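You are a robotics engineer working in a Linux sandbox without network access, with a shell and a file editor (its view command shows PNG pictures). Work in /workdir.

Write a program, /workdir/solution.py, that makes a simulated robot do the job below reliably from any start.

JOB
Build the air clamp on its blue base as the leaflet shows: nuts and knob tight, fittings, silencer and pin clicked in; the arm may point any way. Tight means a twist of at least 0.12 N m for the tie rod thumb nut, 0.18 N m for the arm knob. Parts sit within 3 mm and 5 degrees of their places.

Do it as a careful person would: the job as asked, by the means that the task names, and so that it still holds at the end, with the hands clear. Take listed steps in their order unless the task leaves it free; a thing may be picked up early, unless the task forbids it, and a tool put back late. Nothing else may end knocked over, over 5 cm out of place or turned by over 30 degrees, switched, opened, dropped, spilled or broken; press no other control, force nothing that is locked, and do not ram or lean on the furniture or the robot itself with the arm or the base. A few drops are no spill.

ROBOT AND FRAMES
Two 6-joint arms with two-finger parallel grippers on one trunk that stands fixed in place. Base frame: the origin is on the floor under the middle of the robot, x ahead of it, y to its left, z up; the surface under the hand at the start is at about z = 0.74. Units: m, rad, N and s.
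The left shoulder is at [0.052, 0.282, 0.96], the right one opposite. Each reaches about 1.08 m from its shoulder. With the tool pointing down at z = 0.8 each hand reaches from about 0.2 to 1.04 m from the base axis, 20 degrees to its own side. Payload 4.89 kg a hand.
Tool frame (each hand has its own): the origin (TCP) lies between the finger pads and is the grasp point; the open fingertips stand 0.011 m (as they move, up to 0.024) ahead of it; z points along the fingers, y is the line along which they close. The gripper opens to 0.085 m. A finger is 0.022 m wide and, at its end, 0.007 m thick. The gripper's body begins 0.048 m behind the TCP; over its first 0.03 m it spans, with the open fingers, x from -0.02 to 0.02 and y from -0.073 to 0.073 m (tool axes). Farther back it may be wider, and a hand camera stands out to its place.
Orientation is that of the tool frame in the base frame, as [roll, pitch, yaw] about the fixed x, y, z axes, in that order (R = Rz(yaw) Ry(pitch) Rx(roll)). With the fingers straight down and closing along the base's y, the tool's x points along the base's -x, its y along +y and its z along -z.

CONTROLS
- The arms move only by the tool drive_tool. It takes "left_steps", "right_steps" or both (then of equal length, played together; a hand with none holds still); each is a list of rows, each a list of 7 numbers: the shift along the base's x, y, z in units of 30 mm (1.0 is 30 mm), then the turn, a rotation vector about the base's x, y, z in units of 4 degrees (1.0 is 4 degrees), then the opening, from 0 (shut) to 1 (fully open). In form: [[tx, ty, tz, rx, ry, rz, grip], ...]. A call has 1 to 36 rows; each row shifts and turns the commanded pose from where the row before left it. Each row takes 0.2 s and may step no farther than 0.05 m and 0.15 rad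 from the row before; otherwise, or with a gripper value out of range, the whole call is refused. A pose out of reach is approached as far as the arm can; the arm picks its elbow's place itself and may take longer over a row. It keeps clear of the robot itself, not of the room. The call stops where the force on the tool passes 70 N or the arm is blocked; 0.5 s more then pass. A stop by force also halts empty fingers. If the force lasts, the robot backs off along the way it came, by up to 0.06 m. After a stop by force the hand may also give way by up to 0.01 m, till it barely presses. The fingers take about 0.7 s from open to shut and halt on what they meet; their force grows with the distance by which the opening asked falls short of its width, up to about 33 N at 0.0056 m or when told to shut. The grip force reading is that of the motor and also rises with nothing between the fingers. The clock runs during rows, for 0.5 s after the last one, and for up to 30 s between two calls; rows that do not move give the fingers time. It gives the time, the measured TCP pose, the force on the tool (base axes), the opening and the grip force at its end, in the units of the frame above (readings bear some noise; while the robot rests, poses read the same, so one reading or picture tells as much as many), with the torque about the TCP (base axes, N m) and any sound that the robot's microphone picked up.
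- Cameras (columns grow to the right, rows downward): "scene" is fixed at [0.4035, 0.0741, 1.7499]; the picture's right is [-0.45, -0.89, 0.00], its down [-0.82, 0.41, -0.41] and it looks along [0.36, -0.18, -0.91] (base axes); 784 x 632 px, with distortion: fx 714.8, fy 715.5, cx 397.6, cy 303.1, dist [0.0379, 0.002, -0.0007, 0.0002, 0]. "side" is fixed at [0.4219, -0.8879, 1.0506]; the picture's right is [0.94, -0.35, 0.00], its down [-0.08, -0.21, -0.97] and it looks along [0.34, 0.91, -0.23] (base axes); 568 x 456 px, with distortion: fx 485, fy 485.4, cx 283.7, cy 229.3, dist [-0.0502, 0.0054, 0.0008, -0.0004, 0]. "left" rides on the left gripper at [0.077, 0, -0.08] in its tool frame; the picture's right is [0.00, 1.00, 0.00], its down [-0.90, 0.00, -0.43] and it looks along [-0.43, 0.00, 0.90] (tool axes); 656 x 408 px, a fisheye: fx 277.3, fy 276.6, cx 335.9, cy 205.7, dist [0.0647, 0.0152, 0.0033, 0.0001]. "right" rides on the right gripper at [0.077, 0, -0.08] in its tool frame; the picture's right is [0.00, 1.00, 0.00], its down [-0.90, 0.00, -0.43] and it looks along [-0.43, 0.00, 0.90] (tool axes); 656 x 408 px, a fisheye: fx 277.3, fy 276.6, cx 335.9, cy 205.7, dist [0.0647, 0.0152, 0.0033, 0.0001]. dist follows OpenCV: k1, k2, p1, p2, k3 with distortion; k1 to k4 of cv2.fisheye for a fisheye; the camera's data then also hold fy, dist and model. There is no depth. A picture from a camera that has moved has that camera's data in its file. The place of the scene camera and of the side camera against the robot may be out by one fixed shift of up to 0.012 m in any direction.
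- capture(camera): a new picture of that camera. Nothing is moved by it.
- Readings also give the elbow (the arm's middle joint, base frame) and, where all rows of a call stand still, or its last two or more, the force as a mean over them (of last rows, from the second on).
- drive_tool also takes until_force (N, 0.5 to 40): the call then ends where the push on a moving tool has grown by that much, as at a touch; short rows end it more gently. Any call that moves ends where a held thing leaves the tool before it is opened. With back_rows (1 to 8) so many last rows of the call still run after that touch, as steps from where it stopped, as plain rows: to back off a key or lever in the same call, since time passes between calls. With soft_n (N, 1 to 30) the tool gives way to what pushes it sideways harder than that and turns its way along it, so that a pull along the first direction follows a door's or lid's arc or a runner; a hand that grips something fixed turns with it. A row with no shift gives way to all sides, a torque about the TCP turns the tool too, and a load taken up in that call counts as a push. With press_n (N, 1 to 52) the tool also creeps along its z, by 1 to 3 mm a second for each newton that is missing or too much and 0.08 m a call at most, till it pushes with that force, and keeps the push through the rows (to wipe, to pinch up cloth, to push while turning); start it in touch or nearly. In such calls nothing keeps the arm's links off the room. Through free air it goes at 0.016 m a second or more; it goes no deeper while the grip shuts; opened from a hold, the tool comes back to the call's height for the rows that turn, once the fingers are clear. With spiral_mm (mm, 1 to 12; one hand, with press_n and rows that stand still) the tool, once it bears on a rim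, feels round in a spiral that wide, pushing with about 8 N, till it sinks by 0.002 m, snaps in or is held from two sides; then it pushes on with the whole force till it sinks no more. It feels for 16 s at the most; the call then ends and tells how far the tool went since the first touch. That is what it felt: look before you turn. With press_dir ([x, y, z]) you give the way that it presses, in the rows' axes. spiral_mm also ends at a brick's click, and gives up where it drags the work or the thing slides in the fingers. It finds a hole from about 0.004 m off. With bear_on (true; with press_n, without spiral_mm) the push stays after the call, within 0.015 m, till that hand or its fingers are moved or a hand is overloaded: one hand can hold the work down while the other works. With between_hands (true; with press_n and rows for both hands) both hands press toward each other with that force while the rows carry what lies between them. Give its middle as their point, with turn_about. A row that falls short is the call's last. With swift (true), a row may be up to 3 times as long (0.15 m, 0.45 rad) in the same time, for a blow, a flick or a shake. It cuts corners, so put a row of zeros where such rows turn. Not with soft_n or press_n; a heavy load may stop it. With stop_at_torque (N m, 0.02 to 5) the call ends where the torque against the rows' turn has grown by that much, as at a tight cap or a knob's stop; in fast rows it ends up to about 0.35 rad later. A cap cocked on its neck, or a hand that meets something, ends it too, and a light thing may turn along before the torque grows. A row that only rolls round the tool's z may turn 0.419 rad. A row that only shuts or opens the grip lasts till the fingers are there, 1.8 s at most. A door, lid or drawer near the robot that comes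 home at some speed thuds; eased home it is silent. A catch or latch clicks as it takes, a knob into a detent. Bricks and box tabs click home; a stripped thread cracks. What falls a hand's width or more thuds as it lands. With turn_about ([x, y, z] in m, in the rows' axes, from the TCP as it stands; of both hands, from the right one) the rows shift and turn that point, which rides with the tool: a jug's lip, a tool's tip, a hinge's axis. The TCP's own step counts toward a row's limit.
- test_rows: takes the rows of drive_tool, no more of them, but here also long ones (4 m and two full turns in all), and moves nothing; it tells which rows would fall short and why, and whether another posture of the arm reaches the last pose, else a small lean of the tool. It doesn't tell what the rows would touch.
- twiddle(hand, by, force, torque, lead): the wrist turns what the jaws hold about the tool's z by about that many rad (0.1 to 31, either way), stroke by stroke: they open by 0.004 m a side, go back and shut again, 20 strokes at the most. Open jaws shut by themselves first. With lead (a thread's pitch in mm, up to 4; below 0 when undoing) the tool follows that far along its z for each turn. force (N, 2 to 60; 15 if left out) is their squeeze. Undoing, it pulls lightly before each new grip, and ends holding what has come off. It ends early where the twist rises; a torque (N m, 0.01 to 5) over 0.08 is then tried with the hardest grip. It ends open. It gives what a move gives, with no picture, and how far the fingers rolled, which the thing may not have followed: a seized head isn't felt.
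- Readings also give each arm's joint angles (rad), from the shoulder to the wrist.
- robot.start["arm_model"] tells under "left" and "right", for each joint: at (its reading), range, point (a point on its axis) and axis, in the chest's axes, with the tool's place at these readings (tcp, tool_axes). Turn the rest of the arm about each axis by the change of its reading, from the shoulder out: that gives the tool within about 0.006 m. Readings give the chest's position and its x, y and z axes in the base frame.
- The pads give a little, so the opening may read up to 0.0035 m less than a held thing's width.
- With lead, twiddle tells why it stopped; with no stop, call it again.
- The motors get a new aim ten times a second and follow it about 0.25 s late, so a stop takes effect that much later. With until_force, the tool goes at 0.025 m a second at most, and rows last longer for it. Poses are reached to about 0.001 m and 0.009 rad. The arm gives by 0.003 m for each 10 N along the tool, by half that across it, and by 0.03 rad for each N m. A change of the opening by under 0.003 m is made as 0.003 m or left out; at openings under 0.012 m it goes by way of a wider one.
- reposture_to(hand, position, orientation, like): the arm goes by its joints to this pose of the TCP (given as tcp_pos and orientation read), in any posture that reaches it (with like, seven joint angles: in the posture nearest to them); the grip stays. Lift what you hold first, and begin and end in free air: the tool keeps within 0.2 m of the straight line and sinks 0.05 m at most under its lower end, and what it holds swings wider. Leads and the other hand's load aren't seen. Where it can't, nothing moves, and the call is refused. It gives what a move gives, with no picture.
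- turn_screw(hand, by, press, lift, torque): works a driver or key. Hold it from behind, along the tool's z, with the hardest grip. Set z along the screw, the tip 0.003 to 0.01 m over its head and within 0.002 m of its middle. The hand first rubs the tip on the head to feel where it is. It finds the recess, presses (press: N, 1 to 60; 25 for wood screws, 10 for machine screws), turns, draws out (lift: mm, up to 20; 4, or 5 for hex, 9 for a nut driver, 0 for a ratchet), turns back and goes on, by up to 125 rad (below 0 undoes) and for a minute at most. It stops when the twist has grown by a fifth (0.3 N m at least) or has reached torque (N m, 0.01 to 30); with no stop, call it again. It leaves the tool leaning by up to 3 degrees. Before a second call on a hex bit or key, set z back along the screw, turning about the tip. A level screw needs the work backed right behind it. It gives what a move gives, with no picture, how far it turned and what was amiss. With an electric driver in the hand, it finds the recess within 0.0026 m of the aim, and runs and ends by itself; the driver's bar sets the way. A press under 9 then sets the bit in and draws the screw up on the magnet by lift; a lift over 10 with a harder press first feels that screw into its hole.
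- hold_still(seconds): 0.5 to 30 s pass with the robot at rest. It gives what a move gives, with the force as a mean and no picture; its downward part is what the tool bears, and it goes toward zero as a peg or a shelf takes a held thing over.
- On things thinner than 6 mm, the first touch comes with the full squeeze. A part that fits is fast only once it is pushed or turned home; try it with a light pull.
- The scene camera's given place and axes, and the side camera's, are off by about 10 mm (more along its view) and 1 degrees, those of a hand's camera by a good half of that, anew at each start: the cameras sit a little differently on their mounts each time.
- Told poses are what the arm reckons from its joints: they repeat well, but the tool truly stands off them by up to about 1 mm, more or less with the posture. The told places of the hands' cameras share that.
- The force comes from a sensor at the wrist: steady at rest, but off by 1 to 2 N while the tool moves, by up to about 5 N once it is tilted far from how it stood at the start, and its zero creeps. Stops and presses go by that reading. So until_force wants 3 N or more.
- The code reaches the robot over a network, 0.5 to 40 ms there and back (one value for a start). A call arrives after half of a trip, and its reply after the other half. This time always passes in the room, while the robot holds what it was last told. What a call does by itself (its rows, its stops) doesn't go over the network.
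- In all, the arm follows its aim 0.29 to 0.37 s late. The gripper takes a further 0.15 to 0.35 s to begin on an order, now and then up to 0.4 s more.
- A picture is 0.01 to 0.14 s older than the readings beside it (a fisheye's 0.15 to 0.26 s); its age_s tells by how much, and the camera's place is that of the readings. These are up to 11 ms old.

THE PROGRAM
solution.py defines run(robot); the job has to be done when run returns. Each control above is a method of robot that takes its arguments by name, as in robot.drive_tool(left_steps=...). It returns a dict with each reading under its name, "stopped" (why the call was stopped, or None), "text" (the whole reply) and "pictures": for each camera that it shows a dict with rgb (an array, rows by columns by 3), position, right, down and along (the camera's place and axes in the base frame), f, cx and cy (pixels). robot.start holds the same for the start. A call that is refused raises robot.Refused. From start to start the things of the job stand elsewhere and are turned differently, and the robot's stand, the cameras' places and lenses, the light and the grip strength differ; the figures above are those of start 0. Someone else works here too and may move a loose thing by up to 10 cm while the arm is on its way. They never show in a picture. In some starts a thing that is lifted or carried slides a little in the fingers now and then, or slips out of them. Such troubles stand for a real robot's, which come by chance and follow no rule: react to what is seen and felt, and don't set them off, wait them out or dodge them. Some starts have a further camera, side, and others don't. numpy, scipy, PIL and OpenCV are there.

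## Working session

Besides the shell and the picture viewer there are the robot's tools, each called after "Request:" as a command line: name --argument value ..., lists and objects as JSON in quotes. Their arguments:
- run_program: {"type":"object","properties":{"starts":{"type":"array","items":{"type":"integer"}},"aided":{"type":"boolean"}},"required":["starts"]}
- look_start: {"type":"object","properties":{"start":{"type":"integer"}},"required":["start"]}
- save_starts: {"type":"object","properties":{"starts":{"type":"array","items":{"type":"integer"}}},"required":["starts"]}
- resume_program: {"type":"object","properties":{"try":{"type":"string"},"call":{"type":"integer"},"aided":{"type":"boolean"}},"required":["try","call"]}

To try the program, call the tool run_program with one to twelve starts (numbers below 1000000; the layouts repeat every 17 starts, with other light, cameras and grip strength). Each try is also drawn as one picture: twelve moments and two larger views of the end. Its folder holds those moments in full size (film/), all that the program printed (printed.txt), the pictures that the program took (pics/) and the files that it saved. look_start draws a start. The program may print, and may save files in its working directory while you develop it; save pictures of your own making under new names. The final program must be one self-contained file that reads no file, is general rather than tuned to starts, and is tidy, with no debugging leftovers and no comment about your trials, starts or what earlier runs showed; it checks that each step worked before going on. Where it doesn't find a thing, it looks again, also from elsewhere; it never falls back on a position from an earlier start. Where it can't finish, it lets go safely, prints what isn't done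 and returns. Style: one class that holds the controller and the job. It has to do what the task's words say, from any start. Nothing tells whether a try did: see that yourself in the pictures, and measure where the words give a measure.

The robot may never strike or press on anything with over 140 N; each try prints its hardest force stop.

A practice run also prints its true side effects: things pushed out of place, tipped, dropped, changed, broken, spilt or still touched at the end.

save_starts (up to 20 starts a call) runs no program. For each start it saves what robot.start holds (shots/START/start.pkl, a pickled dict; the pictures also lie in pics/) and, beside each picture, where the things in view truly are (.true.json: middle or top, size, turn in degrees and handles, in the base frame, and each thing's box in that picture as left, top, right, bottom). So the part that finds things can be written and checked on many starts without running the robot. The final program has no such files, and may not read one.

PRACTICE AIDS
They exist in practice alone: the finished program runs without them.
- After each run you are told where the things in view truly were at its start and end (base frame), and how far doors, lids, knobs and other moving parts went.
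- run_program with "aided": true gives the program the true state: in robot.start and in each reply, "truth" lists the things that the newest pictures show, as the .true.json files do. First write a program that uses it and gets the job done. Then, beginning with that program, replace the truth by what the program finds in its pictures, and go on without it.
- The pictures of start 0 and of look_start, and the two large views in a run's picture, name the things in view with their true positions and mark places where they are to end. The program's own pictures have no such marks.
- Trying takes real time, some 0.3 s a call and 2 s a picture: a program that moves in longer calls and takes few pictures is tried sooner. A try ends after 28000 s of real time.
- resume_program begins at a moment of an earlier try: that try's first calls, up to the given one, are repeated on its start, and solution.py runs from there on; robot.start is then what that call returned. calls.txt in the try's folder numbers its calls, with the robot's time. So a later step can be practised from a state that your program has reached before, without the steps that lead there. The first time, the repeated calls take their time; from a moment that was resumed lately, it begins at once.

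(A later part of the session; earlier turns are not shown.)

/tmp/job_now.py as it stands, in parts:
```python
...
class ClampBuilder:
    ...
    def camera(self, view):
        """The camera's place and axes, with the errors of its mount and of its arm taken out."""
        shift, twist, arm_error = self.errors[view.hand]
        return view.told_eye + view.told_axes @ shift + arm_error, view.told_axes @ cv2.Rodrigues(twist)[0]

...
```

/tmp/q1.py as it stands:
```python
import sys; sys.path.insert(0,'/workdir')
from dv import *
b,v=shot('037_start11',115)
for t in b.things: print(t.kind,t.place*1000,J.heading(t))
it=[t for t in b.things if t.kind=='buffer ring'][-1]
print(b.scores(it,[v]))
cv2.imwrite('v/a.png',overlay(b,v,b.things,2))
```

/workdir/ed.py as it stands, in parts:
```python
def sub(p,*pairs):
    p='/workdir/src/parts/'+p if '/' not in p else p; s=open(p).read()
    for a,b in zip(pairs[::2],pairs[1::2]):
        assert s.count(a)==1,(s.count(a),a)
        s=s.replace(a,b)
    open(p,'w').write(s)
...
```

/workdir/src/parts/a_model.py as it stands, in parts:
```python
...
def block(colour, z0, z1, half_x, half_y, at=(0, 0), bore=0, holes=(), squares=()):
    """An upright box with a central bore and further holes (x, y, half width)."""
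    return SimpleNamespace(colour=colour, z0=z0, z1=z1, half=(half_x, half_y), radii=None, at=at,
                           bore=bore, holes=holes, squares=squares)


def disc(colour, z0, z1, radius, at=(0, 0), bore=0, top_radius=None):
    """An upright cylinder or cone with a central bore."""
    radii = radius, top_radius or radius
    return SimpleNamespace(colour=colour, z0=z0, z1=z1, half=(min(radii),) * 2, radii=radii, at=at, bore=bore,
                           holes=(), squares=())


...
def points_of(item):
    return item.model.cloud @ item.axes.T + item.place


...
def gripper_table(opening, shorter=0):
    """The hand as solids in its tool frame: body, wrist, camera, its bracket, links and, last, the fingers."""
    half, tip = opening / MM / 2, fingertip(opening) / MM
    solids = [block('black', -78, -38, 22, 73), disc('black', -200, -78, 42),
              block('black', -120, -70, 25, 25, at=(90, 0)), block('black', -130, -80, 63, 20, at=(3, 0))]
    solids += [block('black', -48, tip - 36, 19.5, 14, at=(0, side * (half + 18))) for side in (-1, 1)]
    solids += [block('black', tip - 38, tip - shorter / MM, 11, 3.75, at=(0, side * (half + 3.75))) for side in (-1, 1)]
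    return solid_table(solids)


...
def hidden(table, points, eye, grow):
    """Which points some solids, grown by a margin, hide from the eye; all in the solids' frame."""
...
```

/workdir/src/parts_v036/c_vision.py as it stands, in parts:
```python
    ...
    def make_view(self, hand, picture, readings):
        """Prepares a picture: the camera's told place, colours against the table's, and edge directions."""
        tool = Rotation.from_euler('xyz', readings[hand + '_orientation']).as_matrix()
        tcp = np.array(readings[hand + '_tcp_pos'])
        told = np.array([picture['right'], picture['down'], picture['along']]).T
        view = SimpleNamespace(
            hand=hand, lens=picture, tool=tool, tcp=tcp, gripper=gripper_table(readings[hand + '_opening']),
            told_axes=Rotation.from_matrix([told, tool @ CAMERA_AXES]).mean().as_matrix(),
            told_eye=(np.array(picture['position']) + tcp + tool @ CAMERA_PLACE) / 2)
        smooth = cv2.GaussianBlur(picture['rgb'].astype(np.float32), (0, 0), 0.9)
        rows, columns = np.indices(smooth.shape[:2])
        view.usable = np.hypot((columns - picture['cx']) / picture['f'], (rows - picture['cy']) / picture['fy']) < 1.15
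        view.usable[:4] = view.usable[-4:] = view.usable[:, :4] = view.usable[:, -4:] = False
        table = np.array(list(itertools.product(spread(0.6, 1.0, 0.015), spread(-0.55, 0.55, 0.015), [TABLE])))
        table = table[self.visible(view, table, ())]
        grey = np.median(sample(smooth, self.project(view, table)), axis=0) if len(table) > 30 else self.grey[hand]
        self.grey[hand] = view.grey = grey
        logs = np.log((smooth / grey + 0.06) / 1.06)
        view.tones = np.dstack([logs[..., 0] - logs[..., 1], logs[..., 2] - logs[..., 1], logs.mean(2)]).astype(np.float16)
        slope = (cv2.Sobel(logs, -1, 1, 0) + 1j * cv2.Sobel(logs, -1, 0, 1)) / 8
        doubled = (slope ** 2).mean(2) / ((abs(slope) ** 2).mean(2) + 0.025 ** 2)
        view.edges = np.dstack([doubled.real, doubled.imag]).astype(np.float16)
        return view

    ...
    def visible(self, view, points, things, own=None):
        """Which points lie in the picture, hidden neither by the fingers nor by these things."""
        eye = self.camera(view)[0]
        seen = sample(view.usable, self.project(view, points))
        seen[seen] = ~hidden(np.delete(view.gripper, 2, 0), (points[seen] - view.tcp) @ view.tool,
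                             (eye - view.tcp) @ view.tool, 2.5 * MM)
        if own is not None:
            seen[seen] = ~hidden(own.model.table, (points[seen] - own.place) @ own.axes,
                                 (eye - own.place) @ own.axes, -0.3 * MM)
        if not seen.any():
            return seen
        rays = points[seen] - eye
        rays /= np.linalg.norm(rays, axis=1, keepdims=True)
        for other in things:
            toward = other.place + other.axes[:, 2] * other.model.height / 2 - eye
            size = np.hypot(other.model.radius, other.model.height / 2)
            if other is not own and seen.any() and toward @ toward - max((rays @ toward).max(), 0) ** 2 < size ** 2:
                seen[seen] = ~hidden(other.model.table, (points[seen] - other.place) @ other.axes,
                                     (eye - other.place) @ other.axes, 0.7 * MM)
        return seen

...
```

View /workdir/v/a.png

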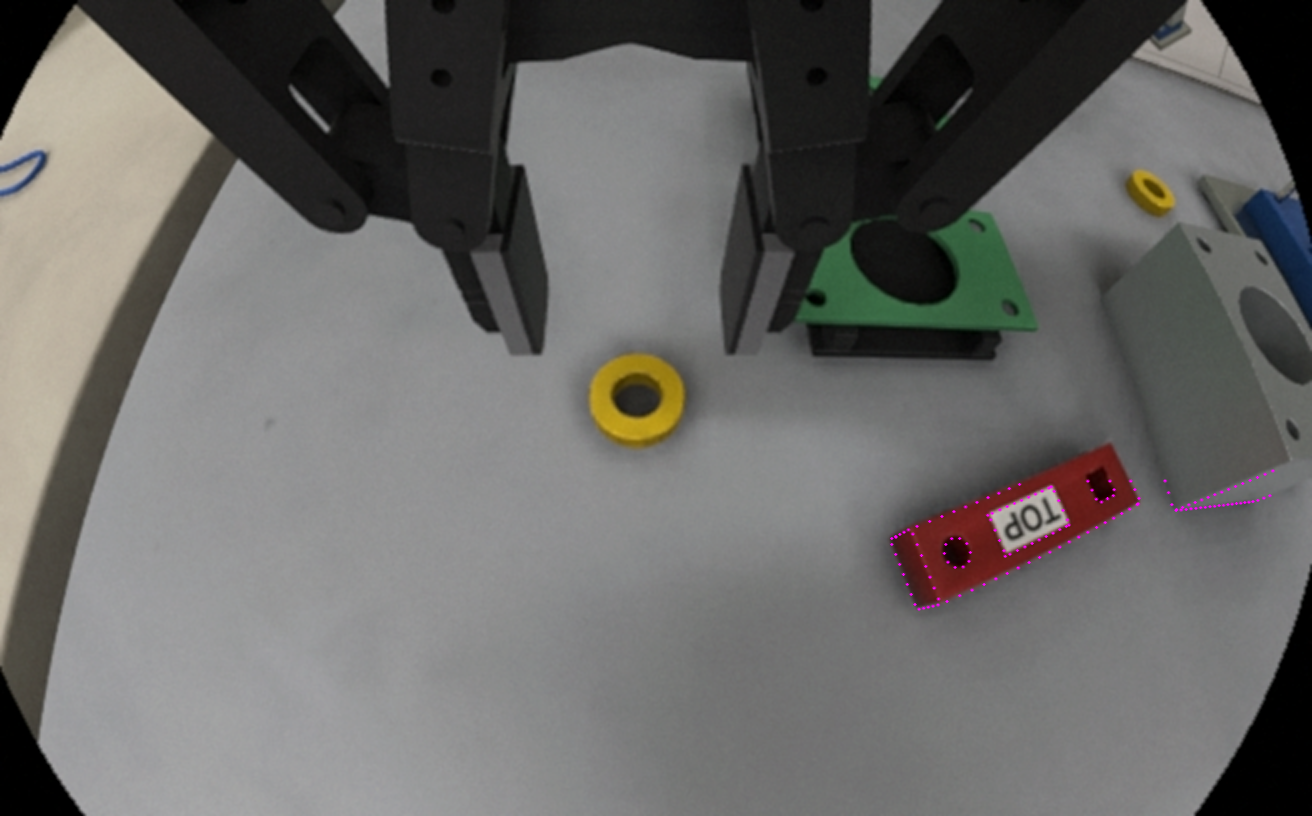

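```bash
cd /workdir && sed -n 326,345p src/parts/a_model.py && cat >> /tmp/q1.py <<'E'
eye=b.camera(v)[0]; e=(eye-v.tcp)@v.tool; print('eye',e*1000)
p=(J.points_of(it)-v.tcp)@v.tool
for k in range(len(v.gripper)): print(k,J.hidden(v.gripper[k:k+1],p,e,.0025).mean())
E
python /tmp/q1.py | tail -9; for s in 10 12 14 17 18 19; do echo "== $s"; grep -B6 -A4 "TROUBLE" runs/037_start$s/log.txt | grep -v "] aim" | cut -c1-200 | sed 's/  */ /g'; done
```

```text
def hidden(table, points, eye, grow):
    """Which points some solids, grown by a margin, hide from the eye; all in the solids' frame."""
    start, ray = points[:, None] - table[:, :3], (eye - points + 1e-9)[:, None]
    near, far = (-table[:, 3:6] - grow - start) / ray, (table[:, 3:6] + grow - start) / ray
    level = (ray[..., :2] ** 2).sum(2)
    middle = -(start * ray)[..., :2].sum(2) / level
    miss = ((start + middle[..., None] * ray)[..., :2] ** 2).sum(2)
    outer = np.sqrt(np.maximum((table[:, 6] + grow) ** 2 - miss, 0) / level)
    inner = np.sqrt(np.maximum(np.maximum(table[:, 7] - grow, 0) ** 2 * (table[:, 7] > 0) - miss, 0) / level)
    enter = np.maximum(np.minimum(near, far).max(2), np.maximum(middle - outer, 0))
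    leave = np.minimum(np.maximum(near, far).min(2), np.minimum(middle + outer, 1))
    return ((leave > enter) & ((enter < middle - inner) | (leave > middle + inner))).any(1)


def outline(item, eye):
    """Points and tangents of a thing's edges and of its round solids' rims as seen from the eye."""
    local = (eye - item.place) @ item.axes / MM
    edges = [item.model.edges]
    for solid in item.model.solids:
        x, y = local[:2] - solid.at
eye [ 70.394  -0.681 -84.093]
0 0.0
1 0.0
2 1.0
3 1.0
4 0.0
5 0.0
6 0.0
7 0.0
== 10
[96 221s r294] truth-est (([-0.022, 0.481, -0. ]), -89.0, 0)
[96 221s r294] seated gasket -1.00 3.05
[96 221s r294] === STEP 2 barrel MB 337
[96 221s r294] plan barrel [0.853 0.117 0.74 ] 1.44 left take [ 0.85 0.116 0.785 21.266 10. ] put [ 0.864 -0.007 0.814 -90.077 10. ] 7.59 aside 0.00
[98 228s r299] confirm barrel 0.21 [ 4.342 -0.211 0. ] -69.20
[99 228s r300] LOST barrel [0.853 0.117 0.74 ] [([0.913, 0.154, 0.765], 22.0, 0)]
[99 228s r300] TROUBLE the barrel is not where it was
[107 244s r319] fallen barrel [(2.23, ([913., 154., 765.]), 0)]
[107 244s r319] plan barrel [0.913 0.154 0.74 ] 1.63 left take [ 0.909 0.152 0.786 21.913 14. ] put [ 0.864 -0.006 0.815 -90.077 14. ] 9.49 aside 0.00
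[109 256s r324] confirm barrel 2.06 [ 0.231 0.102 -0. ] -67.90
[112 262s r327] gripped barrel 54.00 54.00
== 12
[213 455s r490] truth-est (([ 1.206, -0.07 , 0. ]), 81.0, 0)
[213 455s r490] seated bush 3.00 2.19
[213 455s r490] === STEP 9 wiper MB 345
[213 455s r490] plan wiper [ 0.818 -0.401 0.74 ] 0.00 right take [ 0.818 -0.401 0.765 -15. 0. ] put [ 0.864 -0.11 0.873 15.028 0. ] 0 aside 0.00
[215 459s r493] confirm wiper 0.02 [ 3.399 4.336 -0. ] 0.00
[216 459s r494] LOST wiper [ 0.818 -0.401 0.74 ] [([0.819, -0.327, 0.744], -109.0, 0)]
[216 459s r494] TROUBLE the wiper is not where it was
[224 474s r503] confirm nut 1.68 [ 0.517 -0.013 0. ] 0.00
[224 474s r511] fallen wiper [(2.63, ([ 820., -326., 744.]), 0), (0.85, ([ 738., -328., 778.]), 86), (0.77, ([ 742., -435., 783.]), 91), (0.37, ([ 720., -380., 784.]), 87)]
[224 474s r512] plan wiper [ 0.82 -0.326 0.74 ] 0.38 right take [ 0.819 -0.326 0.765 -0.001 3. ] put [ 0.863 -0.11 0.873 15.028 3. ] 0 aside 0.00
[226 485s r518] confirm wiper 2.89 [-0.002 -0.259 -0. ] -0.00
--
[292 623s r731] confirm nut 1.88 [-0.068 -0.276 -0. ] 0.00
[295 628s r734] gripped nut 15.70 15.70
[296 628s r735] truth-est (([ 0.104, -0.221, -0.001]), -3.0, 0)
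[296 628s r735] slide nut -0.14 1.30
[298 634s r740] CALL drive_tool stopped in row 14 (right hand): the held thing left the tool; the commanded pose is now the measured one thud
[299 634s r741] LOST nut [0.769 0.016 0.93 ] [([0.845, -0.146, 0.851], -97.0, 0), ([0.745, 0.048, 0.757], 24.0, 0), ([0.89, -0.381, 0.751], -68.0, 0), ([0.952, -0.148, 0.751], -102.0, 0)]
[299 634s r741] TROUBLE the nut slipped out of the fingers
[307 648s r765] fallen nut [(2.3, ([745., 48., 751.]), 0), ((0.71), ([935., -74., 748.]), 90), (0.69, ([ 788., -150., 758.]), 3), (0.42, ([873., -56., 852.]), 2)]
[307 648s r767] plan nut [0.745 0.048 0.74 ] 0.44 right take [ 0.744 0.048 0.776 30. 3. ] put [ 0.882 -0.145 0.882 -29.972 3. ] 0 aside 0.00
[309 669s r778] confirm nut 2.14 [ 0.006 -0.004 -0. ] -0.00
[312 674s r780] gripped nut 15.90 15.70
[313 674s r781] truth-est (([-0.049, 0.548, -0. ]), 24.0, 1)
[313 674s r781] slide nut -0.27 1.95
[315 678s r785] CALL drive_tool stopped in row 8 (right hand): the held thing left the tool; the commanded pose is now the measured one thud
[316 678s r786] LOST nut [0.746 0.049 0.913] [([0.845, -0.146, 0.851], -97.0, 0), ([0.763, -0.086, 0.756], 19.0, 120), ([0.89, -0.381, 0.751], -68.0, 0), ([0.952, -0.148, 0.751], -102.0, 0)]
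[316 678s r786] TROUBLE the nut slipped out of the fingers
[324 693s r809] fallen nut [(1.09, ([ 764., -106., 748.]), 90), (0.41, ([600., 74., 748.]), 90)]
[330 721s r830] fallen nut [(1.21, ([ 767., -105., 748.]), 90), (0.37, ([ 794., -168., 764.]), 94)]
[336 743s r842] follow head 3 [ 0.467 0.386 -0. ] -0.15 2.43
[336 743s r843] plan nut [ 0.891 -0.381 0.74 ] 0.70 right take [ 0.889 -0.381 0.776 0.001 5. ] put [ 0.881 -0.145 0.882 -29.972 5. ] 0 aside 0.00
== 14
[222 482s r542] seated wiper 2.00 2.09
[222 482s r542] === STEP 10 nut MB 348
[222 482s r545] plan nut [ 0.815 -0.344 0.74 ] 0.01 right take [ 0.815 -0.344 0.775 0.001 0. ] put [ 0.845 -0.096 0.881 30.007 0. ] 0 aside 0.00
[224 489s r549] confirm nut 1.69 [-0.072 0.052 0. ] 0.00
[227 494s r551] gripped nut 0.00 15.70
[228 494s r552] LOST nut [ 0.815 -0.344 0.74 ] [([0.727, 0.031, 0.751], -119.0, 0), ([0.754, -0.019, 0.751], 81.0, 0), ([0.884, -0.368, 0.751], -85.0, 0), ([0.664, -0.23, 0.751], -56.0, 0)]
[228 494s r552] TROUBLE the fingers missed the nut
[236 509s r562] confirm knob 2.48 [0.142 0.058 0. ] 0.00
[236 509s r562] confirm pin 1.72 [ 0.007 0.098 -0. ] -0.00
[236 509s r577] fallen nut [(1.76, ([ 884., -367., 751.]), 0), (1.46, ([ 676., -242., 761.]), 90), ((0.77), ([ 726., -241., 748.]), 90), (0.57, ([ 754., -271., 767.]), 90)]
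[236 509s r580] plan nut [ 0.664 -0.23 0.74 ] 0.38 right take [ 0.663 -0.23 0.776 0.003 3. ] put [ 0.844 -0.096 0.882 15.007 3. ] 0 aside 0.00
== 17
[593 1300s r1717] follow head 1 [1.596 0. 0. ] 0.47 3.19
[593 1300s r1717] === STEP 19 pin MB 326
[599 1313s r1725] arm 2.36 97.55 [ -0.393 -0.3 128. ]
[599 1313s r1726] plan pin [ 0.968 -0.084 0.74 ] 4.56 right take [ 0.964 -0.086 0.793 -150. -16. ] put [ 0.855 -0.005 0.911 -90.055 -16. ] 0 aside 0.00
[602 1327s r1733] confirm pin 0.67 [ 0.48 -0.094 -0. ] -0.00
[603 1327s r1734] LOST pin [ 0.968 -0.084 0.74 ] []
[603 1327s r1734] TROUBLE the pin is not where it was
[612 1350s r1759] fallen pin [(1.42, ([968., -84., 773.]), 0), (0.94, ([1069., -37., 848.]), 81), (0.49, ([1043., -15., 797.]), 4), (0.45, ([1038., -216., 773.]), 178)]
[618 1376s r1781] fallen pin [(1.42, ([968., -84., 773.]), 0)]
[624 1397s r1793] arm 2.30 97.54 [ -0.456 -0.259 128. ]
[624 1397s r1795] plan pin [ 0.968 -0.084 0.74 ] 5.55 right take [ 0.964 -0.086 0.793 -150. -16. ] put [ 0.855 -0.005 0.911 -90.055 -16. ] 0 aside 0.00
== 18
[190 421s r464] confirm head 3.32 [ 0.019 0.332 -0. ] -36.89
[193 426s r467] gripped head 53.90 54.00
[194 426s r468] truth-est (([ 0.102, -0.679, -0. ]), 53.0, 0)
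[194 426s r468] slide head -0.10 2.45
[196 430s r472] CALL drive_tool stopped in row 6 (left hand): the held thing left the tool; the commanded pose is now the measured one None
[197 430s r473] LOST head [0.823 0.222 0.873] [([0.824, 0.224, 0.749], 54.0, 0)]
[197 430s r473] TROUBLE the head slipped out of the fingers
[205 448s r486] fallen head [(2.92, ([824., 224., 749.]), 0), (0.39, ([804., 71., 778.]), 2)]
[205 448s r487] plan head [0.824 0.224 0.74 ] 2.78 left take [ 0.827 0.228 0.765 54.08 -28. ] put [ 0.864 0.044 0.847 89.945 -28. ] 7.81 aside 0.00
[207 458s r492] confirm head 2.79 [-0.017 0.14 0. ] -35.93
[210 463s r495] gripped head 53.90 54.00
--
[418 936s r1132] confirm nut 2.06 [ 0.069 0.01 -0. ] 0.00
[421 941s r1135] gripped nut 15.60 15.70
[422 941s r1136] truth-est (([-0.374, -0.012, -0. ]), -120.0, 0)
[422 941s r1136] slide nut -0.02 2.14
[424 946s r1139] CALL drive_tool stopped in row 9 (right hand): the held thing left the tool; the commanded pose is now the measured one thud
[425 946s r1140] LOST nut [ 0.67 -0.354 0.88 ] [([0.883, 0.004, 0.851], -2.0, 0), ([0.669, -0.356, 0.755], -113.0, 1), ([0.883, 0.076, 0.851], -9.0, 0), ([0.845, 0.004, 0.851], 105.0, 0)]
[425 946s r1140] TROUBLE the nut slipped out of the fingers
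[433 960s r1150] confirm silencer 1.73 [-0.368 -0.219 -0. ] -1.91
[433 960s r1150] confirm pin 1.95 [-0.106 0.32 -0. ] -0.00
[433 960s r1168] fallen nut [(2.42, ([ 670., -356., 751.]), 0), (0.69, ([ 594., -497., 748.]), 90)]
[433 960s r1169] plan nut [ 0.67 -0.356 0.74 ] 1.83 right take [ 0.667 -0.356 0.777 -0. 14. ] put [ 0.843 0.076 0.883 -0.055 14. ] 0 aside 0.00
== 19
[103 243s r303] confirm barrel 2.28 [-0.137 0.386 -0. ] 50.45
[106 249s r306] gripped barrel 54.00 54.00
[107 249s r307] truth-est (([-0.615, -0.25 , 0. ]), 141.0, 0)
[107 249s r307] slide barrel -0.08 2.20
[109 253s r310] CALL drive_tool stopped in row 7 (left hand): the held thing left the tool; the commanded pose is now the measured one None
[110 253s r311] LOST barrel [1.034 0.213 0.875] [([1.028, 0.23, 0.765], 160.0, 0)]
[110 253s r311] TROUBLE the barrel slipped out of the fingers
[118 269s r329] fallen barrel [(1.95, ([1028., 229., 765.]), 0)]
[118 269s r330] plan barrel [1.028 0.229 0.74 ] 3.41 left take [ 1.02 0.232 0.787 -19.941 34. ] put [ 0.864 -0.102 0.816 -90.046 34. ] 16.85 aside 0.00
[120 280s r334] confirm barrel 0.33 [-3.988 -1.438 -0. ] 69.08
[121 280s r336] LOST barrel [1.028 0.229 0.74 ] [([1.083, 0.21, 0.765], 159.0, 0)]
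[121 280s r336] TROUBLE the barrel is not where it was
[129 296s r354] fallen barrel [(1.97, ([1083., 210., 765.]), 0)]
[135 318s r366] follow base 3 [0.03 0.084 0. ] -0.04 2.05
[135 318s r366] plan barrel [1.083 0.21 0.74 ] 4.98 left take [ 1.074 0.213 0.786 159.42 -40. ] put [ 0.864 -0.101 0.815 89.954 -40. ] 16.87 aside 0.00
[138 332s r373] confirm barrel 3.12 [ 0.066 -0.286 -0. ] 69.34
```

```bash
cd /workdir && python - <<'E'
from ed import *
sub('a_model.py','''    """The hand as solids in its tool frame: body, wrist, camera, its bracket, links and, last, the fingers."""''','''    """The hand as solids in its tool frame: wrist, camera and its bracket, then body, links and fingers."""''',
'''    solids = [block('black', -78, -38, 22, 73), disc('black', -200, -78, 42),
              block('black', -120, -70, 25, 25, at=(90, 0)), block('black', -130, -80, 63, 20, at=(3, 0))]''',
'''    solids = [disc('black', -200, -78, 42), block('black', -120, -70, 25, 25, at=(90, 0)),
              block('black', -130, -80, 63, 20, at=(3, 0)), block('black', -78, -38, 22, 73)]''')
sub('c_vision.py',"hidden(np.delete(view.gripper, 2, 0), (points","hidden(view.gripper, (points",
"gripper=gripper_table(readings[hand + '_opening']),","gripper=gripper_table(readings[hand + '_opening'])[3:],")
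E
python /tmp/q1.py | tail -9; grep -n "gripper_table\|\.gripper" src/parts/*.py; python mk.py
```

```text
nut [ 677.087 -297.503  740.   ] 0.0017592806239296417
buffer ring [766.73  336.639 740.   ] -0.00195777792318516
(array([0.936]), array([0.574]), 84)
eye [ 70.394  -0.681 -84.093]
0 0.0
1 0.0
2 0.0
3 0.0
4 0.0
src/parts/a_model.py:306:def gripper_table(opening, shorter=0):
src/parts/c_vision.py:9:            hand=hand, lens=picture, tool=tool, tcp=tcp, gripper=gripper_table(readings[hand + '_opening'])[3:],
src/parts/c_vision.py:44:        seen[seen] = ~hidden(view.gripper, (points[seen] - view.tcp) @ view.tool,
src/parts/e_plan.py:15:        axes, solids, joints = tool_axes(pose), gripper_table(opening, 4 * MM), posture(hand, pose).joints
1794 lines
```

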